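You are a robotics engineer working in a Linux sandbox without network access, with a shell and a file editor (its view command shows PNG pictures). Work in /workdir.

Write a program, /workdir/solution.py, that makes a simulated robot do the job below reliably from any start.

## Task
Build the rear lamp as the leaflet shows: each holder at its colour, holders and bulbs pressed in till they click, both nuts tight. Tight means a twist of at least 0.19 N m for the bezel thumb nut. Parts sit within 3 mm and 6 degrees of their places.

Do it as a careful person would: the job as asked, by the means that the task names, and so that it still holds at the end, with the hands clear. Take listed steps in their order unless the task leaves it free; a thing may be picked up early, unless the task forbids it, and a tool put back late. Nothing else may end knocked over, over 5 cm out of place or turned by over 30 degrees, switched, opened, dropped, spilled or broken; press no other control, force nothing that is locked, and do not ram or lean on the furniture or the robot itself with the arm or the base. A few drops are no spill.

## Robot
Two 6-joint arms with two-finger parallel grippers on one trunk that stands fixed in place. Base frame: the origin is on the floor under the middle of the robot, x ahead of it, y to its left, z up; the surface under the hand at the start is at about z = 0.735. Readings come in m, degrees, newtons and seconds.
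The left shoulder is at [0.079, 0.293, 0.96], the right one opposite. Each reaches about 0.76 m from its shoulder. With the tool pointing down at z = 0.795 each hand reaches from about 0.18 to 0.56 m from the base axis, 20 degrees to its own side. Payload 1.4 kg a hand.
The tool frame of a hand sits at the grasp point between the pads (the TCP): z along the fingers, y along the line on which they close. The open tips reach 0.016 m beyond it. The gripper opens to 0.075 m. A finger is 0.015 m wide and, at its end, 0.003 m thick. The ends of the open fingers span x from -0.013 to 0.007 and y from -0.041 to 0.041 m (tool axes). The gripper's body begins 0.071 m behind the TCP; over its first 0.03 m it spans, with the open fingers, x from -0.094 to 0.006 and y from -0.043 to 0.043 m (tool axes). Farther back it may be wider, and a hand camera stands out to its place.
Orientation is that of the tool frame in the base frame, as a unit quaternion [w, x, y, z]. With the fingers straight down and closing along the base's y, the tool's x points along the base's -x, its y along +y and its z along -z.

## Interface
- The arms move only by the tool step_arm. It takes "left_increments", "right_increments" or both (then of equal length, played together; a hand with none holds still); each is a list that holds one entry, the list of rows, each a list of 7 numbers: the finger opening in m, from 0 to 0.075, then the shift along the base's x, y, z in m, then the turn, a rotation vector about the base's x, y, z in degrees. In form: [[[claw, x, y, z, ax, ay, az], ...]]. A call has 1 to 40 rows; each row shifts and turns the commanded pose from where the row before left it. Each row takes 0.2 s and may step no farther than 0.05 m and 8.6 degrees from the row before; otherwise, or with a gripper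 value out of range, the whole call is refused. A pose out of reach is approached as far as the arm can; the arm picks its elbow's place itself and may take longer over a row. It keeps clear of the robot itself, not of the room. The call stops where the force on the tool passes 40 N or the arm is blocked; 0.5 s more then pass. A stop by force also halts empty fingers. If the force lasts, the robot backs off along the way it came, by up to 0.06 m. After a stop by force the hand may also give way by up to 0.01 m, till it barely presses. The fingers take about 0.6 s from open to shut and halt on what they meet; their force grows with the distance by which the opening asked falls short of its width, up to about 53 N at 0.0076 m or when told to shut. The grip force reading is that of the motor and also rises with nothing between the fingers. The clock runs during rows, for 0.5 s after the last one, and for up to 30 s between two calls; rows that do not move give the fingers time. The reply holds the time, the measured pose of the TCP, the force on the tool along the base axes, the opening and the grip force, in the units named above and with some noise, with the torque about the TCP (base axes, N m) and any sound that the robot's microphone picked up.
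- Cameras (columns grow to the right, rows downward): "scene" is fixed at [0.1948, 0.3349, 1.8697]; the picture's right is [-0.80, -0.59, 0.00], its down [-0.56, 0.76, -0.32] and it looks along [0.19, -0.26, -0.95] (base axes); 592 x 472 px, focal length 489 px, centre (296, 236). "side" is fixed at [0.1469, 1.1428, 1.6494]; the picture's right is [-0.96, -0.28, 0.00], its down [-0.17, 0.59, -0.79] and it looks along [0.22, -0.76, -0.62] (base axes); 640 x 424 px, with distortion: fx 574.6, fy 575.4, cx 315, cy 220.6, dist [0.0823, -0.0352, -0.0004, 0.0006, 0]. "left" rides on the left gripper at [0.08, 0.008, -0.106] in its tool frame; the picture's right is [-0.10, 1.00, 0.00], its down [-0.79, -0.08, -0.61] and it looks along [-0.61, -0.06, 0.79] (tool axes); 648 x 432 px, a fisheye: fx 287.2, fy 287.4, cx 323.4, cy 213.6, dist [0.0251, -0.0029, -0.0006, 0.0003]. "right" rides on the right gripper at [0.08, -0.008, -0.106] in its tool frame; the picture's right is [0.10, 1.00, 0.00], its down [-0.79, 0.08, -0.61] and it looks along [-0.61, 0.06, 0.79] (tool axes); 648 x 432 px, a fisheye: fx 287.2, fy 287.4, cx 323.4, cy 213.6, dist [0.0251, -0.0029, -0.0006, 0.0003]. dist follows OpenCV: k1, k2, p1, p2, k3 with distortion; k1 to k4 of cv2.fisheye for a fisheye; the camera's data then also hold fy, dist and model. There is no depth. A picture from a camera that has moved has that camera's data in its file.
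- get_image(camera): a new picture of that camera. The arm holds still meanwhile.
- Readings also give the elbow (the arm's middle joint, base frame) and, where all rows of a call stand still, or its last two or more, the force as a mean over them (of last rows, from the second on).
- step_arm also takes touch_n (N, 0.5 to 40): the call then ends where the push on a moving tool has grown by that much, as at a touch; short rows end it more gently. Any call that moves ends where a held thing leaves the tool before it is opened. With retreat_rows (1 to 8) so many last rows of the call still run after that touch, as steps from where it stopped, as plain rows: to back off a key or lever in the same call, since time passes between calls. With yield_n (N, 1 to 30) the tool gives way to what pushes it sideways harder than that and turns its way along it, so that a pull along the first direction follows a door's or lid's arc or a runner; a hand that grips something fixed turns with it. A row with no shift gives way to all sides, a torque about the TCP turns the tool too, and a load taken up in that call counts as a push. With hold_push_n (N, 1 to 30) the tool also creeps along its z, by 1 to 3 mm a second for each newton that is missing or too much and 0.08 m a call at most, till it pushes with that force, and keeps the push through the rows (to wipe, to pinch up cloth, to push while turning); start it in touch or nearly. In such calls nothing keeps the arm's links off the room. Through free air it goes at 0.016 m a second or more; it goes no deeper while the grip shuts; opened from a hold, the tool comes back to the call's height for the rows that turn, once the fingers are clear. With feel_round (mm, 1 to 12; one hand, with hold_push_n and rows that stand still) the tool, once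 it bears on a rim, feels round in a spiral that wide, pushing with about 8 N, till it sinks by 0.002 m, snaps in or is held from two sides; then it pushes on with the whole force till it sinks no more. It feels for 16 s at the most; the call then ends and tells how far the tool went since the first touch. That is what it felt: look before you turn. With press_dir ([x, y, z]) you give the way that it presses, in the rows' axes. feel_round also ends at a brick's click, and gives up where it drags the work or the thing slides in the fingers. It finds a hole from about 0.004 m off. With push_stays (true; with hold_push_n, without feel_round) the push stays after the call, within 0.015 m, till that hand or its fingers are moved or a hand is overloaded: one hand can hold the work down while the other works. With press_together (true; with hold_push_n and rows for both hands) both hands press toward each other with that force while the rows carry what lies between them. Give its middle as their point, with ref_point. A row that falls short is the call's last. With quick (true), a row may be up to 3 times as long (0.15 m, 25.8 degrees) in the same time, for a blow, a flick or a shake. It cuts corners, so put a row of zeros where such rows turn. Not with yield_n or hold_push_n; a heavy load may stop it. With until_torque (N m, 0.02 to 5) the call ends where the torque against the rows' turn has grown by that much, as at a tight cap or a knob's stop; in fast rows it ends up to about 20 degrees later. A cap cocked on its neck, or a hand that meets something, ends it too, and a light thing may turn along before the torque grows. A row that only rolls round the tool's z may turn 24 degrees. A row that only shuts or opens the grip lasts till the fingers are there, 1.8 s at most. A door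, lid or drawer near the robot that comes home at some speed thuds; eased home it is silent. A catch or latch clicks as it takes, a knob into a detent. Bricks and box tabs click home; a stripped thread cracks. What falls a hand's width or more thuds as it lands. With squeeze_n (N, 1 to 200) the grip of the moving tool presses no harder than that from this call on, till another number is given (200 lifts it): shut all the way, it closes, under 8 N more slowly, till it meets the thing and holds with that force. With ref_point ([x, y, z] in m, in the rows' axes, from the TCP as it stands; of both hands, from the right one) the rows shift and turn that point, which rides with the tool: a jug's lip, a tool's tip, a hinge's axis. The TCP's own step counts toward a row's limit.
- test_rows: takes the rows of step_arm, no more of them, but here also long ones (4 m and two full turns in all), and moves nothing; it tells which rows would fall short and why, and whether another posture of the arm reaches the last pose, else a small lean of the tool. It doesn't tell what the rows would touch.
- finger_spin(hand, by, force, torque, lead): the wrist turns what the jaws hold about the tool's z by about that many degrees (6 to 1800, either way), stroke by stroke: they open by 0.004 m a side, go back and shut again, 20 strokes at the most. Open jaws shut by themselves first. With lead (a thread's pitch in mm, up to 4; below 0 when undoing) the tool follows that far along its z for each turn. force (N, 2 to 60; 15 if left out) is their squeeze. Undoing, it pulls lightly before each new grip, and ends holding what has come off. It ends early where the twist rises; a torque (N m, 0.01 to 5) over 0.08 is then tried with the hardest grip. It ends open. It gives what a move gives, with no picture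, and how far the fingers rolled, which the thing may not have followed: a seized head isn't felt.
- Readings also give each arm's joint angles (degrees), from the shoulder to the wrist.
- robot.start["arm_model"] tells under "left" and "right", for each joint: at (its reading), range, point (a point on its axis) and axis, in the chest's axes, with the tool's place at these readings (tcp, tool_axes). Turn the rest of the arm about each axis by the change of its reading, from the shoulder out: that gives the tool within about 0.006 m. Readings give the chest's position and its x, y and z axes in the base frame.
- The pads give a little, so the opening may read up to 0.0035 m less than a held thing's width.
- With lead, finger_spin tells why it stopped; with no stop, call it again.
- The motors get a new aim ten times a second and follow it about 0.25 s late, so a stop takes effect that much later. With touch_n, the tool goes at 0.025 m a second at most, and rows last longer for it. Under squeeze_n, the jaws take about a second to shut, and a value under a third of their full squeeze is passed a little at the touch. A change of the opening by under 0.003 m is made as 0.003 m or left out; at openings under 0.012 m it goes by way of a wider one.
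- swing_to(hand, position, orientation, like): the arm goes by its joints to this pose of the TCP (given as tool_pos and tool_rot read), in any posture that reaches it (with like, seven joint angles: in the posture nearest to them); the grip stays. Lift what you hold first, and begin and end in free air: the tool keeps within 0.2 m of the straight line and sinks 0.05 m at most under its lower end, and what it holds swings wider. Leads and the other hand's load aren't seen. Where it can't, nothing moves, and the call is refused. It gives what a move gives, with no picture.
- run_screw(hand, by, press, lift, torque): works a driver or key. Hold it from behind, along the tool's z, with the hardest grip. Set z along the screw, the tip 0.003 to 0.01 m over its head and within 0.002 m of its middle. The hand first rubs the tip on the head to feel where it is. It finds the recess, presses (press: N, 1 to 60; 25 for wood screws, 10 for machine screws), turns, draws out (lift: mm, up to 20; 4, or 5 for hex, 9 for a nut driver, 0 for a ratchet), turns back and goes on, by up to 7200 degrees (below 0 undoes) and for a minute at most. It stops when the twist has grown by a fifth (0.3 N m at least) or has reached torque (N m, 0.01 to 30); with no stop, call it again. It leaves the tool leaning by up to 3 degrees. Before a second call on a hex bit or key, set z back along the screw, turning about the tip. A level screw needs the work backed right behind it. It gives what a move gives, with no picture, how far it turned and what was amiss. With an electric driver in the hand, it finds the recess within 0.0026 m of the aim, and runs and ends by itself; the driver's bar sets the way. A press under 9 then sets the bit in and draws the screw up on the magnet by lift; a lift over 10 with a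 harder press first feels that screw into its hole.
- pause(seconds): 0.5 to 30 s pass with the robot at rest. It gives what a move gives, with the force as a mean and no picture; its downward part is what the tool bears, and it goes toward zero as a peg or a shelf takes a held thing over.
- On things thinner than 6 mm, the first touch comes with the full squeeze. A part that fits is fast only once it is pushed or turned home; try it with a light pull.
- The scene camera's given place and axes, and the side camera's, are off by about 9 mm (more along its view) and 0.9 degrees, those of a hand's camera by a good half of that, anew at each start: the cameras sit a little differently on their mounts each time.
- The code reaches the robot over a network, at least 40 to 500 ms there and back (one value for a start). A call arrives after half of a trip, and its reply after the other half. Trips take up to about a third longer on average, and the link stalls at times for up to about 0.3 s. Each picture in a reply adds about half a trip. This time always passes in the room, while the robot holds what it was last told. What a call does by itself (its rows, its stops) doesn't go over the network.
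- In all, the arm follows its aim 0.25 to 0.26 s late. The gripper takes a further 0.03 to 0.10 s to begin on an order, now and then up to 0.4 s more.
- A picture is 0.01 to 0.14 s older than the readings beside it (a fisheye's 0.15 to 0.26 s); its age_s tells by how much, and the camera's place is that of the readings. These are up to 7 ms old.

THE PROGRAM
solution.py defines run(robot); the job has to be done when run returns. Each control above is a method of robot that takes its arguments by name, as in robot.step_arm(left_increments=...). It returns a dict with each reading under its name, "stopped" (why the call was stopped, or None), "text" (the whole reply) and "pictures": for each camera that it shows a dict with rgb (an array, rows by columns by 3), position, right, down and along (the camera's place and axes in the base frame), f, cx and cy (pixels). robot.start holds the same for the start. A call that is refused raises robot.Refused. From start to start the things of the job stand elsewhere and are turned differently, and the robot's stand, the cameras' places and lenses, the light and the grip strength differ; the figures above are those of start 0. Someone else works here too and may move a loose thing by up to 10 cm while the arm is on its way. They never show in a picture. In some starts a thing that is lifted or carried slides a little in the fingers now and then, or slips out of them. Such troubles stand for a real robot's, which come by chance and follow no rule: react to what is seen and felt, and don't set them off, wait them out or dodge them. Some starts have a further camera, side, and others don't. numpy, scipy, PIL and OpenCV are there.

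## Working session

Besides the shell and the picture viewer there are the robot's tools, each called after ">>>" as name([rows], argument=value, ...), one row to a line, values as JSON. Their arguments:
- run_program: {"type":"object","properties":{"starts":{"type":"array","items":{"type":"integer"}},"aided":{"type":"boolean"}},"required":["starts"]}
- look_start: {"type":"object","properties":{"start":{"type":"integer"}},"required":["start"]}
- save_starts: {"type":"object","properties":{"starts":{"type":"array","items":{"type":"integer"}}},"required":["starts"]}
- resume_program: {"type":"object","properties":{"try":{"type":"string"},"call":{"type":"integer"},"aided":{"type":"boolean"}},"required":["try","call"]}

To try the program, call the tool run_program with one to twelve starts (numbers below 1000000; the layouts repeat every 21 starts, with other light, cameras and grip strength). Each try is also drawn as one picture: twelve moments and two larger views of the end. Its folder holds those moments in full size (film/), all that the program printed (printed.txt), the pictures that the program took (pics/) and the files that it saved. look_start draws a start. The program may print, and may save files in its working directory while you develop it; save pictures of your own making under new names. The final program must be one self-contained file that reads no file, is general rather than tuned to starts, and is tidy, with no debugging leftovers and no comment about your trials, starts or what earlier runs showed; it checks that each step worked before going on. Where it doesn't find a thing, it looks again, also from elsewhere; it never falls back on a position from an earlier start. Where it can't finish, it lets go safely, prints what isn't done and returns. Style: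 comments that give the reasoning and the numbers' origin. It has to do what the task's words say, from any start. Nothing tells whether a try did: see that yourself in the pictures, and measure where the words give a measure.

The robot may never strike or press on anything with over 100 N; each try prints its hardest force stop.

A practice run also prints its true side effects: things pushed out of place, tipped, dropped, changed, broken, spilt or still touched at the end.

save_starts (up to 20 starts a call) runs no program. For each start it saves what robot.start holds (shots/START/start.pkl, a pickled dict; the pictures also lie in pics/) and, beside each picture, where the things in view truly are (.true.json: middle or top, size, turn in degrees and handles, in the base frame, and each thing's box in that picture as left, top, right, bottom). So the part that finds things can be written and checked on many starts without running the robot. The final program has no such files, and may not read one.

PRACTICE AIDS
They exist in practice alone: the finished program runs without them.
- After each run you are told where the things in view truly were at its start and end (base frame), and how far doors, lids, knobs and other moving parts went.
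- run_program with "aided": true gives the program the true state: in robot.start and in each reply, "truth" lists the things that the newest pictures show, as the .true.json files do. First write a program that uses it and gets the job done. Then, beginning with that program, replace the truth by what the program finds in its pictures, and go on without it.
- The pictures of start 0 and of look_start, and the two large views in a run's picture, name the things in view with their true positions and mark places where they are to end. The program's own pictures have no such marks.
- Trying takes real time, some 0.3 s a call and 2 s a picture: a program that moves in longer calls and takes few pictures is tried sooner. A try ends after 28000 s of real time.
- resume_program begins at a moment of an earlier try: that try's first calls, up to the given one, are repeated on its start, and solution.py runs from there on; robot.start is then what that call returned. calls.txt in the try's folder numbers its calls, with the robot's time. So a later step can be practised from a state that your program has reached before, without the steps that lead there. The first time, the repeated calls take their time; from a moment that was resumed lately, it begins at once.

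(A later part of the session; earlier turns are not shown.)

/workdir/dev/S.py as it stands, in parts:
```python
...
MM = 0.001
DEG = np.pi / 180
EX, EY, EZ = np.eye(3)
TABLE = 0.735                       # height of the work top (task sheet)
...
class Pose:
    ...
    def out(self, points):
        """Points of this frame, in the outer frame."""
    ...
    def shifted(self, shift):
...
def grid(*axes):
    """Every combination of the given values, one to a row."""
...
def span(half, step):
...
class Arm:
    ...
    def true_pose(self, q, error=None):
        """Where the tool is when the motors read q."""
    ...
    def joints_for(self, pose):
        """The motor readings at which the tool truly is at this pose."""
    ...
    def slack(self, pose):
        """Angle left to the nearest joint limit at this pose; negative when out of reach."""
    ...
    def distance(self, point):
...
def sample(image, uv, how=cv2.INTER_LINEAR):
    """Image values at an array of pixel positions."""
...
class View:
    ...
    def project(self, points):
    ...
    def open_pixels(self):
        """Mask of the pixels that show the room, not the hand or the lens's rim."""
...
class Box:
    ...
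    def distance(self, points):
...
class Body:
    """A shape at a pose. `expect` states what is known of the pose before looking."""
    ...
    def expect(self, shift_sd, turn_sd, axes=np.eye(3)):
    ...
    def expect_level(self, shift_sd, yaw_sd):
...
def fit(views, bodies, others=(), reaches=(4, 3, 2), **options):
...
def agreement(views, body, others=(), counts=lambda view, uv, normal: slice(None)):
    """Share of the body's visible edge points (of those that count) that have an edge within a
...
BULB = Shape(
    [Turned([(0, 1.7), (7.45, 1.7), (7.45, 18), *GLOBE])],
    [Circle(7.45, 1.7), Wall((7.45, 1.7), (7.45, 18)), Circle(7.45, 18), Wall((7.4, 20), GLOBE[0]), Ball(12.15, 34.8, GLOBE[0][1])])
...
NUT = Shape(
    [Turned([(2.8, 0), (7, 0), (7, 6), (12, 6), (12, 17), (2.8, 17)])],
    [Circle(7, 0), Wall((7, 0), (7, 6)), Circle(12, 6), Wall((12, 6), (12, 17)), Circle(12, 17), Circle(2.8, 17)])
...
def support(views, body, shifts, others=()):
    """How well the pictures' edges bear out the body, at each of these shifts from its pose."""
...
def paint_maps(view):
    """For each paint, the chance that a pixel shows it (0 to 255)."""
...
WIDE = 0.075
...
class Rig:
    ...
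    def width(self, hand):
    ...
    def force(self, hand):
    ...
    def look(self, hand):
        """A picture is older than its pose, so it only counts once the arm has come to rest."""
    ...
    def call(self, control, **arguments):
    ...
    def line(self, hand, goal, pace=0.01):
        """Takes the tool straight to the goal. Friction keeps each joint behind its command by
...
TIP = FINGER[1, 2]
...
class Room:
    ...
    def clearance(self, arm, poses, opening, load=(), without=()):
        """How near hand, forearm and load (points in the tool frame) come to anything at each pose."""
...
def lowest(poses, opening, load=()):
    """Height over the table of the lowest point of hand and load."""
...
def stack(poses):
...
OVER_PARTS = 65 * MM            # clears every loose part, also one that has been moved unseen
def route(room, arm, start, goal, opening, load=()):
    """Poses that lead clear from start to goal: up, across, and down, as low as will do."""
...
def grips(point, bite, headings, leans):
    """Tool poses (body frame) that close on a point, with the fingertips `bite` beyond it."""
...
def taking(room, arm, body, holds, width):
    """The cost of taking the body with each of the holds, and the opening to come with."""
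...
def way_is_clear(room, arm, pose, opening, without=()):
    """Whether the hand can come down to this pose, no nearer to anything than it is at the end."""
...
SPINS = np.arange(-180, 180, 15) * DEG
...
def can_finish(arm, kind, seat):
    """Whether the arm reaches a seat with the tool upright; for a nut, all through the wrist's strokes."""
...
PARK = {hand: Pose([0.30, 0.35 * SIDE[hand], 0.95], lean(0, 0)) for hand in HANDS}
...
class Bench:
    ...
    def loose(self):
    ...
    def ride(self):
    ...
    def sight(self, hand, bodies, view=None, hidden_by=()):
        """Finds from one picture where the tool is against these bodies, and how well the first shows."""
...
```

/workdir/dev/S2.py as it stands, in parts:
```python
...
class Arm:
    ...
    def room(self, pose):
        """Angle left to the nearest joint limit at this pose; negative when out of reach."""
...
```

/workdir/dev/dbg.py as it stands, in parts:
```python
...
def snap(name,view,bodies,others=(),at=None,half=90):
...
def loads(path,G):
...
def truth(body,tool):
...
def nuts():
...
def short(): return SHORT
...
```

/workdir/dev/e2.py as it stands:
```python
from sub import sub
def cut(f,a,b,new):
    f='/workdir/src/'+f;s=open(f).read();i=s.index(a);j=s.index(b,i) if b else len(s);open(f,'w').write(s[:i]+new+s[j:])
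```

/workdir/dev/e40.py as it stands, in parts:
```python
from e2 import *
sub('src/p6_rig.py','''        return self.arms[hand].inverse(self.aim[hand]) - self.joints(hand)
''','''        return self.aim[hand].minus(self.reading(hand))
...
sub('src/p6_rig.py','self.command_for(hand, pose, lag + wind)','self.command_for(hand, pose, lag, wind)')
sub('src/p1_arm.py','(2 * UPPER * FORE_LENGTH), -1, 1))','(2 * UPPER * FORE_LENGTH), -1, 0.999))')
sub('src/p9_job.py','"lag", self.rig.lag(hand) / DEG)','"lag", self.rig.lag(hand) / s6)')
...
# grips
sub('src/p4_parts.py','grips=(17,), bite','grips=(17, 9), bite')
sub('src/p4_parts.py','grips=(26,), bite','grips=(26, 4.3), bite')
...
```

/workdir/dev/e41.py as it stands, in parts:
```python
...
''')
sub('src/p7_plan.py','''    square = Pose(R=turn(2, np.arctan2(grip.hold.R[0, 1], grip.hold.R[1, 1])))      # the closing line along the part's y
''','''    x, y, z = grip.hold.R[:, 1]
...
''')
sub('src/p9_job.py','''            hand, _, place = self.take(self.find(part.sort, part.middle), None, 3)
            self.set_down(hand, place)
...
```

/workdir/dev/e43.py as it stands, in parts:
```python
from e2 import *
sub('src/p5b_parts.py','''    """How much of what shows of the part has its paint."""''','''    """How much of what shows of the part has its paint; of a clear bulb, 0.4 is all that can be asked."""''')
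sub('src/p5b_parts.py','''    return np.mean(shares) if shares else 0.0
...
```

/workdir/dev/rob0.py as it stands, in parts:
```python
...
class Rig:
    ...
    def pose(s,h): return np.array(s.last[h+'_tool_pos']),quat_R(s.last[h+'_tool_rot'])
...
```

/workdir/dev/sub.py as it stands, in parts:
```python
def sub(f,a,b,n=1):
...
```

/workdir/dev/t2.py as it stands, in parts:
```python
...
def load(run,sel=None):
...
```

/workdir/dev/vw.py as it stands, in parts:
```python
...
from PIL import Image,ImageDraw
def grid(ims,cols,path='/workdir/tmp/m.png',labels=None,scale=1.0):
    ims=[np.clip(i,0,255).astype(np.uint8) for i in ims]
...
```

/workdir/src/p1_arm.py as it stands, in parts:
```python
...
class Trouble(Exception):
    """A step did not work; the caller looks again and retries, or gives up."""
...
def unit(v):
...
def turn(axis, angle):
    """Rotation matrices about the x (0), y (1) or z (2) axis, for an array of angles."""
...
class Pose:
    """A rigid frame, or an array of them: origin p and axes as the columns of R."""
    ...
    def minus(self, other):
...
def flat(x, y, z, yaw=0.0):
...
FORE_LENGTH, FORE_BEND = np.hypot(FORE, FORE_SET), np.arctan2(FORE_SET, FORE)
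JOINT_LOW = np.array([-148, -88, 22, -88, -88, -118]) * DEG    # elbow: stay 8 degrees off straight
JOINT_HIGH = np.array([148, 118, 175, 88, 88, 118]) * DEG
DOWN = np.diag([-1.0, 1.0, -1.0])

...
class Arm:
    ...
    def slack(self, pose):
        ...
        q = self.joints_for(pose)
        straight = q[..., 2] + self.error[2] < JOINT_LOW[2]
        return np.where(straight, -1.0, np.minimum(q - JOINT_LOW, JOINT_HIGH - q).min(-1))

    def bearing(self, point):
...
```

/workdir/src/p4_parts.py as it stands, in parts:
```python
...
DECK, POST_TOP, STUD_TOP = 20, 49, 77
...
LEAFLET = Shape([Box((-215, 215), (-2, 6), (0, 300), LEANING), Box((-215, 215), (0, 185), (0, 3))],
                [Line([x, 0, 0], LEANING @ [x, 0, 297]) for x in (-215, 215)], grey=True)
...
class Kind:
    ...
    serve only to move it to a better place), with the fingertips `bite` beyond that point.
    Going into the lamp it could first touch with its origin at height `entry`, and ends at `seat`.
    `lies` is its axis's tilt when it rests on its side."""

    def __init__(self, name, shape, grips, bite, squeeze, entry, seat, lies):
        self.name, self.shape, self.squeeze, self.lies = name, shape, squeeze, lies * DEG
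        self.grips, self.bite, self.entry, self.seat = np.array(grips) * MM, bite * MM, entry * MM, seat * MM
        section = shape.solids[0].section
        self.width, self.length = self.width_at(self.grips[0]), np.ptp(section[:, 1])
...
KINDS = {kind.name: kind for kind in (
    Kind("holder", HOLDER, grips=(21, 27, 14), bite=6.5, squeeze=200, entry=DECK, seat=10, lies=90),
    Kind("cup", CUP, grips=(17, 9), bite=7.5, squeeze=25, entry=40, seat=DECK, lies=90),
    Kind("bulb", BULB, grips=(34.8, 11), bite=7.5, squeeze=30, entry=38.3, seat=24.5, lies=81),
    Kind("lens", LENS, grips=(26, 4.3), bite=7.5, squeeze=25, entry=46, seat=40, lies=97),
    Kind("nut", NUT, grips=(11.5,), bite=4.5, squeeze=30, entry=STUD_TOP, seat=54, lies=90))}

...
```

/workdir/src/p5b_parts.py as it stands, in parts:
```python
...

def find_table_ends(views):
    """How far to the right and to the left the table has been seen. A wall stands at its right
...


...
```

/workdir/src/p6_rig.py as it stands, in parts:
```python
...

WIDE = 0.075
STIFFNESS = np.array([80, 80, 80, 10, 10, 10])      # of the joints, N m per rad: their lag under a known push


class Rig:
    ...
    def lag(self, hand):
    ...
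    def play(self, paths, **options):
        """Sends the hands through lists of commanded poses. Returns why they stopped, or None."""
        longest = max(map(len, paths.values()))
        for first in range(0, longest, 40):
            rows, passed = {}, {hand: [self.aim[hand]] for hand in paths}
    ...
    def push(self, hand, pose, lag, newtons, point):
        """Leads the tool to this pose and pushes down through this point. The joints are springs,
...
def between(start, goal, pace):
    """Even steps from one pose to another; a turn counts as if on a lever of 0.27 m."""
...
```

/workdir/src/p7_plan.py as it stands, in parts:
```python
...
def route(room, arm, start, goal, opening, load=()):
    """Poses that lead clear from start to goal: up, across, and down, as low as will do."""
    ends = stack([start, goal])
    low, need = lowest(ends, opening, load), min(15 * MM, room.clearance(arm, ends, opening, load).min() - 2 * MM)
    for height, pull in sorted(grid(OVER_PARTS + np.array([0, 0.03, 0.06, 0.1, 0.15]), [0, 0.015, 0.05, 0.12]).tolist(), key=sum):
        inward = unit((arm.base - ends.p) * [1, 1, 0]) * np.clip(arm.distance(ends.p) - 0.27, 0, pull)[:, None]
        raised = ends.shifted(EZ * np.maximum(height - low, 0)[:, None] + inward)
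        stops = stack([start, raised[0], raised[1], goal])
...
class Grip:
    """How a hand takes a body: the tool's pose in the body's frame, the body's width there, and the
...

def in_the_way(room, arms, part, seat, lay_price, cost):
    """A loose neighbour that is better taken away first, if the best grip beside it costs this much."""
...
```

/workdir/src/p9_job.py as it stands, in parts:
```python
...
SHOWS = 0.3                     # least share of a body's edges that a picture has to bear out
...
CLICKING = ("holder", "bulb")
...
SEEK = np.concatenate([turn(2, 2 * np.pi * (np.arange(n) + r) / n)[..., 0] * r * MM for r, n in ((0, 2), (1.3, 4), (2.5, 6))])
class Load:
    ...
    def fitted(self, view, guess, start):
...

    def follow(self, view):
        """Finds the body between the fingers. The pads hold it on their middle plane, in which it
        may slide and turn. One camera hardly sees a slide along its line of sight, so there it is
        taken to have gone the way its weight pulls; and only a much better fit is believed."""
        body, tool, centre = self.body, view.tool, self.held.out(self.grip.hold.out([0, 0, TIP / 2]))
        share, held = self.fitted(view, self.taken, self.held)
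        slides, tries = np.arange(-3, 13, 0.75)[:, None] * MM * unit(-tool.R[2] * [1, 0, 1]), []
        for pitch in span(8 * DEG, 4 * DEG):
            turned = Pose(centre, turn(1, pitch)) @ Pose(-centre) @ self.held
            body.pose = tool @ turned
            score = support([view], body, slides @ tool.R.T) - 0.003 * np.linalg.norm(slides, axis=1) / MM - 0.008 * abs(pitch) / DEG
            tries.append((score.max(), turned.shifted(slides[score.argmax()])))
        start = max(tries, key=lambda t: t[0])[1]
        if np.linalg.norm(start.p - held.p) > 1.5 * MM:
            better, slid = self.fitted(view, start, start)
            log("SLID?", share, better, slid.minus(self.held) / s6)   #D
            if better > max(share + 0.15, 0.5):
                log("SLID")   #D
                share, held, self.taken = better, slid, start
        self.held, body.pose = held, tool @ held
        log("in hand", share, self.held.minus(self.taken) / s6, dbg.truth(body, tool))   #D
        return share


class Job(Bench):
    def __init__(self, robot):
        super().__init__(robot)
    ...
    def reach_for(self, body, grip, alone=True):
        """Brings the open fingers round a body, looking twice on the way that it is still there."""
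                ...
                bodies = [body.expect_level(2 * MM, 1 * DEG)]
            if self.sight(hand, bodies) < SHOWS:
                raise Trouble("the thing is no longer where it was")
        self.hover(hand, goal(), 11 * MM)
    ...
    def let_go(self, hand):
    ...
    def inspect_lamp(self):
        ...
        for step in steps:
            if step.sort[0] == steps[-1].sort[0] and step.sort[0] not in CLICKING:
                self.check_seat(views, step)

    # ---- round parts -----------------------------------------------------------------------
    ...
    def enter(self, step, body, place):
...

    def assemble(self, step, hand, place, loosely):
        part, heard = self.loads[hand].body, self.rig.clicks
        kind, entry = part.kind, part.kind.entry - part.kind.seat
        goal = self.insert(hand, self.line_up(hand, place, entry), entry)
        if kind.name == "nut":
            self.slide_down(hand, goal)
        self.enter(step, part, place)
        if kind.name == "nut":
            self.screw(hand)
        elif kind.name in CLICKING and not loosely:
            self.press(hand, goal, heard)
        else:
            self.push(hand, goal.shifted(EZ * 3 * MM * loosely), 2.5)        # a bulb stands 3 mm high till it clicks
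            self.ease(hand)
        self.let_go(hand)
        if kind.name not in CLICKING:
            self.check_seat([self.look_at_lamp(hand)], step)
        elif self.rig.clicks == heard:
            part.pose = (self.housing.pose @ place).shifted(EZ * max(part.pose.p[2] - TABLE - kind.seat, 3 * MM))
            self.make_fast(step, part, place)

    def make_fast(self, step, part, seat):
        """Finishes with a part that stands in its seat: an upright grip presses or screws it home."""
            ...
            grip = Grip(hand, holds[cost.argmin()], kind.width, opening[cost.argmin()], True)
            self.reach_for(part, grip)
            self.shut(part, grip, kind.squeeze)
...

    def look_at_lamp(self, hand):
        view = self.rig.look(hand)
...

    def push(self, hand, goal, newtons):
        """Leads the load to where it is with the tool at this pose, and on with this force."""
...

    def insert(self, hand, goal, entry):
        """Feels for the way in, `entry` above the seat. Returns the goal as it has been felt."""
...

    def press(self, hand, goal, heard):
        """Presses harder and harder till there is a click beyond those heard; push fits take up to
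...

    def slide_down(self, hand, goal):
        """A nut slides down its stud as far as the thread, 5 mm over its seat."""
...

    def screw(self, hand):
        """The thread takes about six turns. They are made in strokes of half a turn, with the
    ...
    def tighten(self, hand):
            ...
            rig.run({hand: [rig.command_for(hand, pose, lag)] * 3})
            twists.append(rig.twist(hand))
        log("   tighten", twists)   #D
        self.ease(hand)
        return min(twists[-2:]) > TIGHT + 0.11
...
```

```bash
cd /workdir/dev && cat S.py | head -5; cat > z2.py <<'E'
import S,dbg
from S import *
S.log=lambda *a:print(*a)
job=dbg.loads('/workdir/runs/030_start211/ck/1459.pkl',vars(S))
part=min([p for p in job.loose() if p.sort[0]=='nut'],key=lambda p:job.housing.distance(p.middle));kind=part.kind
holds = grips(EZ * kind.grips[0], kind.bite, SPINS, [0])
for arm in job.arms.values():
    print(arm.hand,can_finish(arm,kind,part.pose))
    cost,op=taking(job.room,arm,part,holds,kind.width);print(cost)
    for k in np.argsort(cost)[:8]:
        if not np.isfinite(cost[k]): break
        g=part.pose@holds[k];up=g.shifted(EZ*55*MM)
        try: r=len(route(job.room,arm,PARK[arm.hand],up,WIDE))
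        except NoWay: r='noway'
        print(k,cost[k],(arm.joints_for(g)/DEG).round(),arm.slack(up)/DEG,way_is_clear(job.room,arm,g,op[k]),job.room.clearance(arm,stack([up]),WIDE),r)
job=dbg.loads('/workdir/runs/030_start209/ck/1748.pkl',vars(S))
for b in job.room.bodies:
    if not b.place: print(getattr(b,'sort',None),(b.pose.p*1000).round(),round(b.pose.yaw/DEG))
E
python3 z2.py; ls /workdir/runs/030_start209/dbg | tail -12
```

```text
from collections import Counter, namedtuple
from contextlib import suppress

import cv2
import numpy as np
left True
[ inf  inf 3.33 4.11 2.   0.29 0.01 0.02 0.04 0.15 0.07 0.08 0.08 0.08 0.07 0.06 0.05 0.03 0.98  inf  inf  inf  inf  inf]
6 0.014817910811628495 [-36.  18. 125.  35.  -2. -53.] 40.20693028178186 True [0.02] 1
7 0.02003192616212837 [-35.  19. 123.  36.  -2. -40.] 39.77744756465611 True [0.02] 1
17 0.025529461077212334 [-20.  12. 134.  33.  -2.  95.] 22.802541627915936 True [0.02] 1
8 0.040154078518782686 [-33.  20. 121.  36.  -2. -27.] 39.42923370719848 True [0.02] 1
16 0.04523150448728302 [-20.  14. 131.  33.  -2.  80.] 37.775839857972855 True [0.02] 1
15 0.0619355928263367 [-20.  16. 128.  34.  -2.  66.] 40.755252406972176 True [0.02] 1
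10 0.07157114693008694 [-29.  21. 120.  37.  -2.  -1.] 39.14323400512728 True [0.02] 1
14 0.07450337007887792 [-22.  18. 126.  35.  -2.  52.] 40.30056584758613 True [0.02] 1
right False
[1.62  inf  inf  inf  inf  inf  inf  inf  inf 0.15 2.92  inf  inf  inf  inf  inf  inf  inf  inf  inf  inf  inf  inf  inf]
9 0.15193266283439968 [  58.   66.   40.   74.    1. -103.] -57.29577951308232 False [0.01] 1
0 1.615641255424281 [ 67.  62.  48.  70.   1. 113.] 5.277252486618596 True [0.01] 1
10 2.921806856905029 [ 58.  74.  24.  82.   1. -88.] -57.29577951308232 False [0.01] 1
None [299.  -4. 735.] -90
None [543. 427. 735.] -90
None [ 540. -302.  735.] -91
None [698. -29. 735.] -91
None [617.  97. 735.] -88
('nut', 'brass') [ 757. -243.  735.] 166
1846_insp0.jpg
1846_insp1.jpg
1861_seat.jpg
1883_insp0.jpg
1883_insp1.jpg
1891_insp0.jpg
1891_insp1.jpg
1906_seat.jpg
1928_insp0.jpg
1928_insp1.jpg
1936_insp0.jpg
1936_insp1.jpg
```

View /workdir/runs/030_start209/film.png

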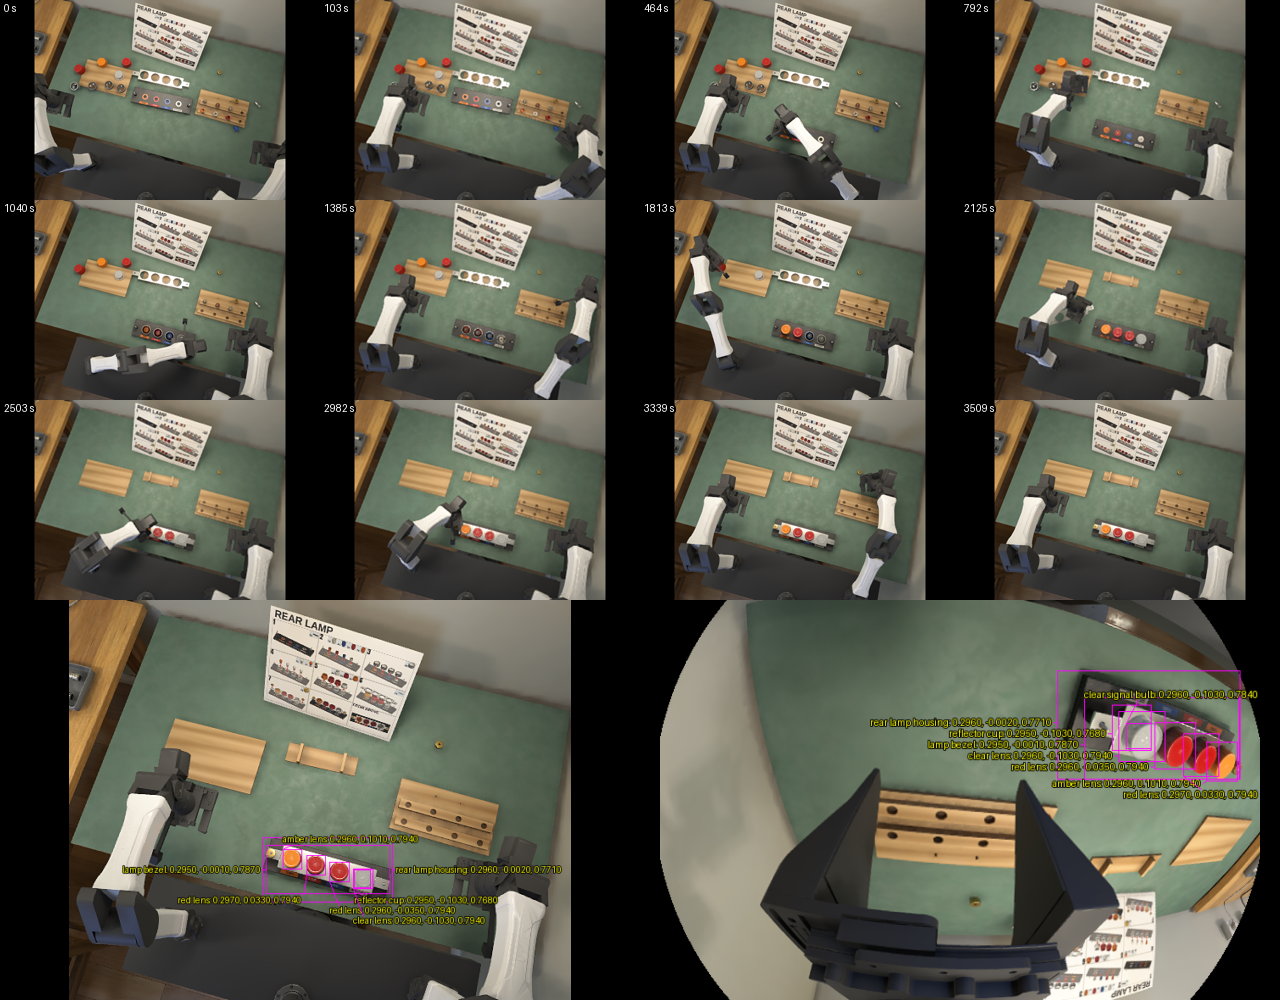

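```bash
cd /workdir/dev && ls ../shots | tr '\n' ' '; python3 -c "
import json
d=json.load(open([f for f in __import__('glob').glob('/workdir/shots/*/pics/*scene*.true.json')][0]));T=d['things'] if isinstance(d,dict) else d;print([t['name'] for t in T])
import pickle,numpy as np
for l in range(21):
    try: d=pickle.load(open(f'/workdir/tmp/layout/{l}.pkl','rb'))
    except: continue
    y=lambda b:round(np.degrees(np.arctan2(b[1][1,0],b[1][0,0])))
    print(l,'housing',(d['B'][0][0][:2]*1000).round(),y(d['B'][0]),'bezel',(d['B'][3][0][:2]*1000).round(),y(d['B'][3]),'leaflet',(d['B'][4][0][:2]*1000).round(),y(d['B'][4]),d['ends'])
"; cat x4.py | head -50
```

```text
0 1 10 11 12 13 14 15 16 17 18 19 2 20 21 22 23 24 25 26 27 28 29 3 30 31 32 33 34 35 36 37 38 39 4 5 6 7 8 9 ['rear lamp housing', 'reflector cup', 'amber lens', 'reflector cup', 'red lens', 'reflector cup', 'red lens', 'reflector cup', 'clear lens', 'lamp bezel', 'orange bulb holder', 'amber flasher bulb', 'red bulb holder', 'clear signal bulb', 'blue bulb holder', 'clear signal bulb']
0 housing [439.  15.] -90 bezel [567.  -2.] -83 leaflet [660. -12.] -95 [-0.672  0.704]
1 housing [476.  82.] -90 bezel [631.  50.] -88 leaflet [720.  24.] -91 [-0.628  0.752]
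2 housing [419. -92.] -100 bezel [560. -84.] -91 leaflet [ 633. -110.] -88 [-0.768  0.608]
3 housing [498. 119.] -89 bezel [631. 133.] -85 leaflet [712. 215.] -87 [-0.568  0.808]
4 housing [497.  79.] -93 bezel [625.  51.] -88 leaflet [714. -63.] -86 [-0.632  0.748]
5 housing [463.  48.] -86 bezel [574.  51.] -90 leaflet [703.  93.] -95 [-0.632  0.748]
6 housing [487.  79.] -91 bezel [599.  69.] -88 leaflet [696.  75.] -90 [-0.632  0.748]
7 housing [449. 129.] -92 bezel [563. 112.] -90 leaflet [628.  14.] -91 [-0.576  0.8  ]
8 housing [448. -26.] 98 bezel [599. -23.] -90 leaflet [688.  35.] -95 [-0.716  0.66 ]
9 housing [463.  67.] -86 bezel [606.  64.] -89 leaflet [695.  78.] -90 [-0.628  0.752]
10 housing [504.  15.] -88 bezel [634.   3.] -82 leaflet [ 723. -107.] -89 [-0.672  0.704]
11 housing [503.  56.] -95 bezel [614.  65.] -90 leaflet [695.  43.] -84 [-0.628  0.752]
12 housing [477.  60.] -86 bezel [614.  55.] -90 leaflet [707.  21.] -99 [-0.624  0.756]
13 housing [510.  88.] -87 bezel [631. 102.] -86 leaflet [716. -16.] -86 [-0.616  0.76 ]
14 housing [450.  63.] -90 bezel [594.  46.] -88 leaflet [667. 116.] -86 [-0.628  0.752]
15 housing [453.  13.] -90 bezel [596.  -9.] -90 leaflet [689.  61.] -98 [-0.676  0.7  ]
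16 housing [454.   9.] -94 bezel [603.  -5.] -93 leaflet [696.   5.] -84 [-0.676  0.7  ]
17 housing [467.  59.] -83 bezel [612.  63.] -88 leaflet [705. -35.] -89 [-0.62  0.76]
18 housing [471. 129.] -92 bezel [589.  93.] -88 leaflet [682.  -5.] -97 [-0.58  0.8 ]
19 housing [450. -35.] -92 bezel [572. -18.] -84 leaflet [661. -32.] -85 [-0.72   0.656]
20 housing [491.  58.] -87 bezel [617.  98.] -88 leaflet [742. 100.] -95 [-0.628  0.752]
from prep import *
for s in range(106+int(sys.argv[1]),127,2):
    d=load(s);V=d['V'];B=d['B'];off=np.r_[(B[0].pose.p-d['T'][0]['centre'])[:2],0];find_parts.log=[]
    V=[v for v in V if v.q[2]>35*DEG and not (v.arm.hand=='right' and V.index(v)>41 and agreement([v],B[2])[0]<0.4)];ends=find_table_ends(V)
    import S;S.ALL=[];c0=S.candidates
    def c(*a):
        r=c0(*a);S.ALL+=[p for m,p in r];return r
    S.candidates=c;F=find_parts(V,STOCK,B,DEPTHS,ends+[0.02,-0.02]);S.candidates=c0
    o=[]
    for so in STOCK:
        tr=[p.merit for p in F if p.sort==so];fa=[(q.merit,q) for q in S.ALL if q.sort==so and not any(q.crowds(f) for f in F)]
        fa=max(fa,key=lambda x:x[0]) if fa else (0,None)
        o.append(f"{so[1][:2]}{so[0][0]} {min(tr+[9]):.2f}/{fa[0]:.2f}"+('H' if fa[1] and B[0].distance(fa[1].middle)<0.025 else ''))
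    miss=[t['name'] for t in d['T'][1:] if 'bezel' not in t['name'] and min(np.linalg.norm(p.middle-off-t['centre']) for p in F)>0.012]
    print(s,len(F),' '.join(o),miss,flush=True)
    pickle.dump(dict(B=[(b.pose.p,b.pose.R) for b in B],F=[(p.sort,p.pose.p,p.pose.R) for p in F],ends=ends,err={v.arm.hand:v.arm.error for v in V}),open(f'/workdir/tmp/layout/{s%21}.pkl','wb'))
```

```bash
cd /workdir/dev && cat > z3.py <<'E'
import S,dbg,glob
from S import *
ims=[]
for r in ['030_start202','030_start209','030_start211','030_start212']:
    f=min(glob.glob(f'/workdir/runs/{r}/stock/*.pkl'),key=lambda f:int(f.split('/')[-1][:-4]))
    views,wanted,bodies,xs,ys,hints=dbg.loads(f,vars(S));leaf=bodies[4];bez=bodies[1]
    print(r,len(views),leaf.pose.p,leaf.pose.yaw/DEG)
    X=bez.pose.p[0]+np.arange(-0.1,0.35,0.003);Y=bez.pose.p[1]+span(0.5,0.003);cells=grid(X,Y,[TABLE]);row=[]
    for V in (views[:20],views):
        a=b=0
        for v in V:
            uv=v.project(cells);sh=sample(v.open_pixels(),uv,cv2.INTER_NEAREST)*1.0
            a=a+sh*sample(paint_maps(v)[0],uv)/255;b=b+sh
        im=np.stack([a/(b+.1),a/(b+.1),np.where(b>0,a/(b+.1),1)],-1).reshape(len(X),len(Y),3);im=np.uint8(im*255)
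        P=leaf.pose.out([[-0.215,0,0],[0.215,0,0]]);q=[(int((p[1]-Y[0])/.003),int((p[0]-X[0])/.003)) for p in P];cv2.line(im,q[0],q[1],(255,0,0),1)
        row.append(im[::-1,::-1])
    ims.append(np.hstack(row))
cv2.imwrite('/workdir/tmp/m.png',cv2.resize(np.vstack(ims)[...,::-1],None,fx=1.5,fy=1.5))
E
python3 z3.py
```

```text
030_start202 71 [0.68 0.03 0.73] -87.0
030_start209 66 [ 0.7  -0.03  0.73] -91.0
030_start211 67 [ 0.69 -0.02  0.73] -88.0
030_start212 65 [ 0.63 -0.11  0.73] -87.0
```

View /workdir/tmp/m.png

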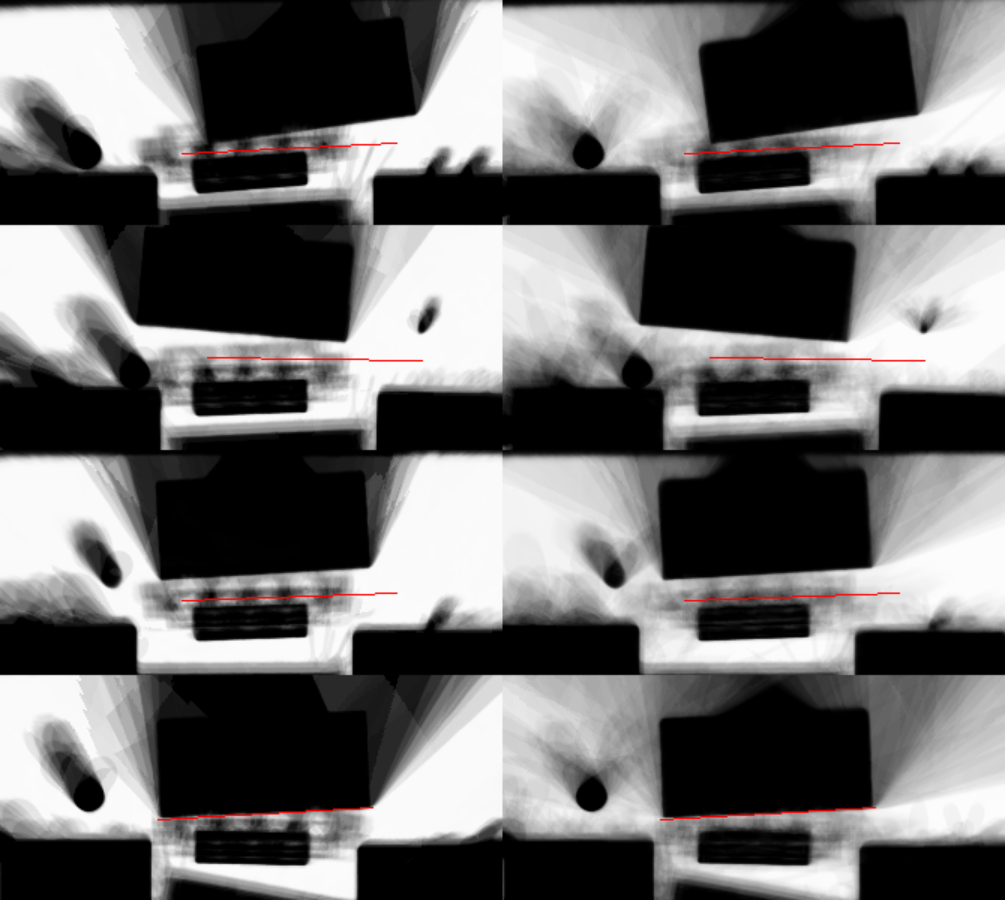

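```bash
cd /workdir/dev && cat > e30.py <<'E'
from e2 import *
cut('p5b_parts.py','def find_table_ends(',None,'''def bare_table(views, xs, ys):
    """A map of the places at which some view shows the table's bare top."""
    cells, bare = grid(xs, ys, [TABLE]), False
    for view in views:
        uv = view.project(cells)
        bare |= (sample(paint_maps(view)[0] * view.open_pixels(), uv) > 200) & (np.linalg.norm(cells - view.camera.p, axis=1) < 0.7)
    return np.float32(bare.reshape(len(xs), len(ys)))


def find_table_ends(views):
    """How far to the right and to the left the table has been seen. A wall stands at its right
    end, and a bench beyond its left one."""
    ys = span(0.95, 4 * MM)
    ys = ys[bare_table(views, np.arange(0.25, 0.7, 0.01), ys).mean(0) > 0.25]
    return np.array([ys.min(), ys.max()])


def find_leaflet(views, bezel):
    """The leaflet's easel stands behind the bezel, and covers a piece of the table as wide as itself."""
    cell, found = 4 * MM, []
    xs, ys = bezel.pose.p[0] + np.arange(-0.05, 0.36, cell), bezel.pose.p[1] + span(0.5, cell)
    bare, cells = bare_table(views, xs, ys), grid(span(0.16, cell), span(0.26, cell), [0]).reshape(81, -1, 3)
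    for yaw in -np.pi / 2 + span(16 * DEG, 1 * DEG):
        along, behind = np.abs(cells @ turn(2, yaw)[:, 0]), cells @ turn(2, yaw)[:, 1]
        covered = (along < 0.21) & (behind > 0) & (behind < 0.08)
        around = (along < 0.225) & (behind > -0.012) & (behind < 0.08) & ~covered
        score = cv2.filter2D(bare, -1, np.float32(around / around.sum() - 4 * covered / covered.sum()), borderType=cv2.BORDER_CONSTANT)
        score[:20] = score[-25:] = -4
        i, j = np.unravel_index(score.argmax(), score.shape)
        found.append((score[i, j], flat(xs[i], ys[j], TABLE, yaw)))
    return Body(LEAFLET, max(found, key=lambda f: f[0])[1])


''')
# joint limits
sub('src/p1_arm.py','''JOINT_LOW = np.array([-148, -88, 22, -88, -88, -118]) * DEG    # elbow: stay 8 degrees off straight
JOINT_HIGH = np.array([148, 118, 175, 88, 88, 118]) * DEG
''','''JOINT_LOW = np.array([-148, -88, 32, -85, -85, -118]) * DEG    # a straighter elbow no longer follows its command
JOINT_HIGH = np.array([148, 118, 175, 85, 85, 118]) * DEG
''')
sub('src/p1_arm.py','''        straight = q[..., 2] + self.error[2] < JOINT_LOW[2]
        return np.where(straight, -1.0, np.minimum(q - JOINT_LOW, JOINT_HIGH - q).min(-1))
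''','''        q = np.stack([q, q + self.error[:6]])
        return np.minimum(q - JOINT_LOW, JOINT_HIGH - q).min((0, -1))
''')
# rows never too long
sub('src/p6_rig.py','''        longest = max(map(len, paths.values()))
''','''        paths = {hand: [pose for ends in zip([self.aim[hand]] + path, path) for pose in between(*ends, LONGEST_ROW)] for hand, path in paths.items()}
        longest = max(map(len, paths.values()))
''')
sub('src/p6_rig.py','''WIDE = 0.075
''','''WIDE = 0.075
LONGEST_ROW = 0.04                                  # which keeps a row's turn under 8.6 degrees, too
''')
cut('p9_job.py','    def follow(','class Job(','''    def follow(self, view):
        """Finds the body between the fingers. The pads hold it on their middle plane, in which it
        may slide and turn. One camera hardly sees a slide along its line of sight, so one that goes
        the way its weight pulls is taken to be the likeliest; and only a much better fit is believed."""
        body, tool, centre = self.body, view.tool, self.held.out(self.grip.hold.out([0, 0, TIP / 2]))
        share, held = self.fitted(view, self.taken, self.held)
        slides, tries = grid(span(9 * MM, 0.75 * MM), [0], np.arange(-6, 13, 0.75) * MM), []
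        price = (0.01 * np.linalg.norm(slides, axis=1) - 0.006 * slides @ unit(-tool.R[2] * [1, 0, 1])) / MM
        for pitch in span(8 * DEG, 4 * DEG):
            turned = Pose(centre, turn(1, pitch)) @ Pose(-centre) @ self.held
            body.pose = tool @ turned
            score = support([view], body, slides @ tool.R.T) - price - 0.008 * abs(pitch) / DEG
            tries.append((score.max(), turned.shifted(slides[score.argmax()])))
        start = max(tries, key=lambda t: t[0])[1]
        if np.linalg.norm(start.p - held.p) > 1.5 * MM:
            better, slid = self.fitted(view, start, start)
            log("SLID?", share, better, slid.minus(self.held) / s6)   #D
            if better > max(share + 0.15, 0.5):
                log("SLID")   #D
                share, held, self.taken = better, slid, start
        self.held, body.pose = held, tool @ held
        log("in hand", share, self.held.minus(self.taken) / s6, dbg.truth(body, tool))   #D
        return share


''')
cut('p9_job.py','    def assemble(','    def make_fast(','''    def assemble(self, step, hand, place, loosely):
        part, heard = self.loads[hand].body, self.rig.clicks
        kind = part.kind
        goal = self.insert(hand, self.line_up(hand, place, kind.entry - kind.seat))
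        self.enter(step, part, place)
        if kind.name in CLICKING and not loosely:
            self.press(hand, goal, heard)
        else:
            self.ease(hand)
        if kind.name == "nut":
            self.screw(hand)
        self.let_go(hand)
        if kind.name not in CLICKING:
            self.check_seat([self.look_at_lamp(hand)], step)
        elif self.rig.clicks == heard:
            part.pose = (self.housing.pose @ place).shifted(EZ * max(part.pose.p[2] - TABLE - kind.seat, kind.stands))
            self.make_fast(step, part, place)

''')
cut('p9_job.py','    def insert(','    def press(','''    def insert(self, hand, goal):
        """Feels for the way in, and lets the part down till it stands. Returns the goal as it has been felt."""
        rig, load, kind = self.rig, self.loads[hand], self.loads[hand].body.kind
        entry, newtons = kind.entry - kind.seat, 9 if kind.name == "holder" else 2.5       # a holder fits tightly
        for offset in SEEK:
            target = goal.shifted(offset)
            self.hover(hand, target, entry + 2.5 * MM)
            load.lag = rig.lag(hand)
            self.push(hand, target.shifted(EZ * (entry - 2 * MM)), 0)
            for height in [*np.arange(entry - 7 * MM, kind.stands + 1 * MM, -7 * MM), kind.stands]:
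                self.push(hand, target.shifted(EZ * height), newtons)
                off = rig.tool(hand).p - target.p
                if off[2] > min(height + 4 * MM, entry - 3 * MM):
                    break
                target = target.shifted(off * [0.5, 0.5, 0])
            else:
                return target
            self.push(hand, target.shifted(EZ * (entry + 6 * MM)), 0)
        raise Trouble(f"the {load.body} does not go in")

''')
cut('p9_job.py','    def slide_down(','    def screw(','')
sub('src/p4_parts.py','''    Going into the lamp it could first touch with its origin at height `entry`, and ends at `seat`.
    `lies` is its axis's tilt when it rests on its side."""

    def __init__(self, name, shape, grips, bite, squeeze, entry, seat, lies):
        self.name, self.shape, self.squeeze, self.lies = name, shape, squeeze, lies * DEG
        self.grips, self.bite, self.entry, self.seat = np.array(grips) * MM, bite * MM, entry * MM, seat * MM
''','''    Going into the lamp it could first touch with its origin at height `entry`, and ends at `seat`;
    till it is pressed or screwed, it `stands` that much higher. `lies` is its axis's tilt on its side."""

    def __init__(self, name, shape, grips, bite, squeeze, entry, seat, stands, lies):
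        self.name, self.shape, self.squeeze, self.lies, self.grips = name, shape, squeeze, lies * DEG, np.array(grips) * MM
        self.bite, self.entry, self.seat, self.stands = bite * MM, entry * MM, seat * MM, stands * MM
''')
for a,b in (('seat=10, ','3'),('seat=DECK, ','0'),('seat=24.5, ','3'),('seat=40, ','0'),('seat=54, ','4.5')): sub('src/p4_parts.py',a,a+f'stands={b}, ')
E
python3 e30.py && python3 build.py dev && sed -i 's/leaf=bodies\[4\];bez=bodies\[1\]/bez=bodies[1];leaf=find_leaflet(views[:20],bez)/' z3.py && python3 z3.py; cat build.py; cat prep.py | head -40
```

```text
030_start202 71 [ 0.72 -0.02  0.73] -82.0
030_start209 66 [0.75 0.12 0.73] -94.99999999999999
030_start211 67 [0.73 0.02 0.73] -87.0
030_start212 65 [ 0.63 -0.11  0.73] -88.0
"""build.py -> dev/S.py (with #D lines);  build.py dev -> also solution.py with the #D lines;  build.py final -> solution.py without"""
import glob,sys,re
def source(): return ''.join(open(f).read() for f in sorted(glob.glob('/workdir/src/p*.py')))
if __name__=='__main__':
    s=source();open('/workdir/dev/S.py','w').write(s)
    if sys.argv[1:]==['dev']: open('/workdir/solution.py','w').write(s.rstrip()+'\n')
    if sys.argv[1:]==['final']: open('/workdir/solution.py','w').write(re.sub(r'\n{4,}','\n\n\n',''.join(l for l in s.splitlines(True) if not l.rstrip().endswith('#D'))).rstrip()+'\n')
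from lab import *
import lab,glob,json
def load(s):
    d=pickle.load(open(f'/workdir/tmp/data/{s}.pkl','rb'))
    for v in d['V']: v.rgb=cv2.imdecode(v.rgb,1);v.cache={}
    T=json.load(open(f'/workdir/shots/{s%21}/pics/000_scene.true.json'))['things'];d['T']=T
    d['B']=[Body(sh,b.pose) for sh,b in zip((HOUSING,BOARD,RACK,BEZEL,LEAFLET,REST),d['B'])]
    return d
if __name__=='__main__':
  lab.OUT=open('/dev/null','w')
  for f in sorted(glob.glob(f'/workdir/runs/{sys.argv[1]}_start*/state.pkl')):
    s=int(f.split('start')[1].split('/')[0]);d=pickle.load(open(f,'rb'));V=d['V'];g=d['g'];png=[v.rgb for v in V]
    for v in V: v.rgb=cv2.imdecode(v.rgb,1)
    t=time.time()
    try: B=furnish(g,V)
    except Trouble as e: print(s,e);continue
    T={t['name']:t for t in json.load(open(f'/workdir/shots/{s%21}/pics/000_scene.true.json'))['things']}
    print(s,round(time.time()-t),'res',(np.array([v.tool.minus(v.reckoned()) for v in V])/s6).std(0),[float(round(agreement(V[::3],b,B)[0],2)) for b in B],'dH',(B[0].pose.p-T['rear lamp housing']['centre'])[:2]*1000,'dZ',(B[3].pose.p-T['lamp bezel']['centre'])[:2]*1000,flush=True)
    for v,p in zip(V,png): v.rgb=p;v.cache={}
    pickle.dump(dict(g=g,V=V,B=B),open(f'/workdir/tmp/data/{s}.pkl','wb'))
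```

```bash
cd /workdir/dev && grep -h "push 40.00 2 ->" ../runs/030_start2*/out.txt ../runs/02[5-9]*/out.txt | sed -e 's/  */ /g' -e 's/\[ /[/g' | awk '{printf "%s ", $8} END{print ""}'; cat > z2.py <<'E'
import S,dbg
from S import *
S.log=lambda *a:print(*a)
job=dbg.loads('/workdir/runs/030_start211/ck/1459.pkl',vars(S))
V=dbg.loads('/workdir/runs/030_start211/stock/1467.pkl',vars(S))[0]
part=min([p for p in job.loose() if p.sort[0]=='nut'],key=lambda p:job.housing.distance(p.middle));kind=part.kind
holds = grips(EZ * kind.grips[0], kind.bite, SPINS, [0]);arm=job.arms['left'];room=job.room
start=V[-1].tool;print(start.p,arm.joints_for(start)/DEG)
for k in (6,7,17,10):
    goal=(part.pose@holds[k]).shifted(EZ*55*MM);opening=WIDE;load=()
    try: print(k,len(route(room,arm,start,goal,WIDE)));continue
    except NoWay: print(k,'noway',arm.joints_for(goal)/DEG)
    ends = stack([start, goal])
    low, need = lowest(ends, opening, load), min(15 * MM, room.clearance(arm, ends, opening, load).min() - 2 * MM)
    for height, pull in sorted(grid(OVER_PARTS + np.array([0, 0.06, 0.15]), [0, 0.12]).tolist(), key=sum):
        inward = unit((arm.base - ends.p) * [1, 1, 0]) * np.clip(arm.distance(ends.p) - 0.27, 0, pull)[:, None]
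        raised = ends.shifted(EZ * np.maximum(height - low, 0)[:, None] + inward)
        q = arm.joints_for(stack([start, raised[0], raised[1], goal]))
        legs = [arm.true_pose(np.linspace(a, b, int(np.abs(b - a).max() / (2.5 * DEG)) + 4)) for a, b in zip(q, q[1:])]
        print(height,pull,arm.slack(raised)/DEG,lowest(legs[1], opening, load).min()/MM,[room.clearance(arm, leg, opening, load).min()/MM for leg in legs])
E
python3 z2.py
```

```text
4.97 5.21 5.15 -0.36 5.73 1.21 -0.16 -0.16 -1.88 0.72 1.02 0.69 4.26 -1.19 0.46 0.64 5.89 0.51 
[0.29 0.14 0.85] [-40.63   6.99 125.68  43.56  24.3   83.79]
6 noway [-36.26  10.9  119.06  47.79  -1.93 -53.28]
0.065 0.0 [32.55 35.88] 97.96659183853384 [np.float64(20.0), np.float64(2.4081578292068535), np.float64(20.0)]
0.125 0.0 [32.6  33.23] 117.93291879622758 [np.float64(20.0), np.float64(2.37755897122462), np.float64(20.0)]
0.065 0.12 [32.26 36.11] 98.05265051754041 [np.float64(20.0), np.float64(-6.202515402734958), np.float64(20.0)]
0.215 0.0 [13.84 12.73] 207.9347932639193 [np.float64(20.0), np.float64(8.503460276299629), np.float64(20.0)]
0.125 0.12 [32.31 33.43] 118.07332962738882 [np.float64(20.0), np.float64(-6.236863226038762), np.float64(20.0)]
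0.215 0.12 [13.65 12.83] 208.07416181549542 [np.float64(20.0), np.float64(4.879276245615699), np.float64(20.0)]
7 noway [-34.72  12.55 117.05  48.22  -1.96 -39.83]
0.065 0.0 [32.55 35.45] 98.2647161628789 [np.float64(20.0), np.float64(5.943940302441514), np.float64(20.0)]
0.125 0.0 [32.6  32.79] 118.18325080059245 [np.float64(20.0), np.float64(5.901507702349085), np.float64(20.0)]
0.065 0.12 [32.26 35.72] 98.38358144633597 [np.float64(20.0), np.float64(-2.6074894503172845), np.float64(20.0)]
0.215 0.0 [13.84 12.44] 208.19962658921688 [np.float64(20.0), np.float64(10.371504682119355), np.float64(20.0)]
0.125 0.12 [32.31 33.03] 118.36642357120198 [np.float64(20.0), np.float64(-2.6529335572365134), np.float64(20.0)]
0.215 0.12 [13.65 12.58] 208.38307532402678 [np.float64(20.0), np.float64(5.798701308127558), np.float64(20.0)]
17 1
10 1
```

```bash
cd /workdir/dev && cat > e31.py <<'E'
from e2 import *
sub('src/p7_plan.py','''    """Poses that lead clear from start to goal: up, across, and down, as low as will do."""''','''    """Poses that lead clear from start to goal: up, across, and down, as low as will do. Going up,
    the hand may draw in to stay within reach, or stand off from the trunk."""''')
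sub('src/p7_plan.py','''[0, 0.015, 0.05, 0.12]).tolist(), key=sum):
        inward = unit((arm.base - ends.p) * [1, 1, 0]) * np.clip(arm.distance(ends.p) - 0.27, 0, pull)[:, None]
''','''[0, 0.015, 0.05, 0.12, -0.06]), key=lambda way: np.abs(way).sum()):
        inward = unit((arm.base - ends.p) * [1, 1, 0]) * np.minimum(np.maximum(arm.distance(ends.p) - 0.27, 0), pull)[:, None]
''')
cut('p9_job.py','''            holds = grips(EZ * kind.grips[0], kind.bite, SPINS, [0])''','''            self.reach_for(part, grip)''','''            grip = upright_grip(self.room, self.arms.values(), part)
            hand = grip.hand
''')
sub('src/p7_plan.py','''def in_the_way(''','''def upright_grip(room, arms, part):
    """The best grip straight down on a part that stands in the lamp."""
    kind, options = part.kind, []
    holds = grips(EZ * kind.grips[0], kind.bite, SPINS, [0])
    for arm in [arm for arm in arms if can_finish(arm, kind, part.pose)]:
        cost, opening = taking(room, arm, part, holds, kind.width)
        options += [(cost[k], Grip(arm.hand, holds[k], kind.width, opening[k], True)) for k in np.argsort(cost)[:6]
                    if np.isfinite(cost[k]) and way_is_clear(room, arm, part.pose @ holds[k], opening[k])]
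    if not options:
        raise Trouble(f"the fingers cannot get at the {part}")
    return min(options, key=lambda option: option[0])[1]


def in_the_way(''')
sub('src/p9_job.py','''            if self.sight(hand, bodies) < SHOWS:
''','''            if self.sight(hand, bodies) < SHOWS * (0.7 if body.shape is BULB else 1):         # glass has faint edges
''')
cut('p9_job.py','    def look_at_lamp(','    def push(','''    def check_seat(self, hand, step):
        """One picture from where the hand has let go; if that leaves a doubt, the whole lamp is inspected."""
        view = self.rig.look(hand)
        self.sight(hand, [self.housing.expect_level(1.5 * MM, 0.5 * DEG)], view)
        if not self.sits([view], self.placed[step]):
            self.inspect_lamp()

    def sits(self, views, body):
        """Measures how a part sits, against limits a little inside the task's 3 mm and 6 degrees."""
        shifts = span(12 * MM, 0.75 * MM)[:, None] * EZ
        if body.shape is NUT and dbg.short(): return True   #D
        body.pose = body.pose.shifted(shifts[support(views, body, shifts, self.room.bodies).argmax()])
        body.expect([0.7 * MM, 0.7 * MM, 3 * MM], [3 * DEG] * 3)
        fit(views, [body, self.housing.expect_level(0.5 * MM, 0.2 * DEG)], self.room.bodies, (3, 2))
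        off, share = body.pose.minus(self.housing.pose @ body.place), agreement(views, body, self.room.bodies)[0]
        log("SEAT", getattr(body, "sort", "bezel"), round(body.place.p[0] / MM), len(views), off / s6, share)   #D
        snap("seat", views[0], [body], self.room.bodies, body.middle, 70 if body is not self.bezel else 200)   #D
        self.ride()
        return share > SHOWS and np.linalg.norm(off[:3]) < 2.5 * MM and np.linalg.norm(off[3:5]) < 5 * DEG

''')
s=open('/workdir/src/p9_job.py').read().replace('self.check_seat([self.look_at_lamp(hand)], step)','self.check_seat(hand, step)');open('/workdir/src/p9_job.py','w').write(s)
sub('src/p9_job.py','''            if step.sort[0] == steps[-1].sort[0] and step.sort[0] not in CLICKING:
                self.check_seat(views, step)
''','''            if step.sort[0] == steps[-1].sort[0] and step.sort[0] not in CLICKING and not self.sits(views, self.placed[step]):
                self.strike_off(step)
                raise Trouble(f"a {step.sort[0]} does not sit right")
''')
sub('src/p9_job.py','''            twists.append(rig.twist(hand))
''','''            twists.append(rig.twist(hand))
            if dbg.TRUTH[0]: tw = rig.twist(hand), rig.force(hand), rig.width(hand) / MM, rig.tool(hand).minus(start)[5] / DEG; rig.call("get_image", camera=hand); log("      T", *tw, [n[1] for n in dbg.nuts()])   #D
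''')
E
python3 e31.py && python3 build.py dev && echo /workdir/runs/030_start211/ck/1596.pkl > ../tmp/resume; (for l in 0 1 2 3 4 5 6 7 8 9 10 11 12 13 14 15 16 17 18 19 20; do python3 y1.py $l; done > ../tmp/y1.log 2>&1 &)
```

```text
(no output)
```

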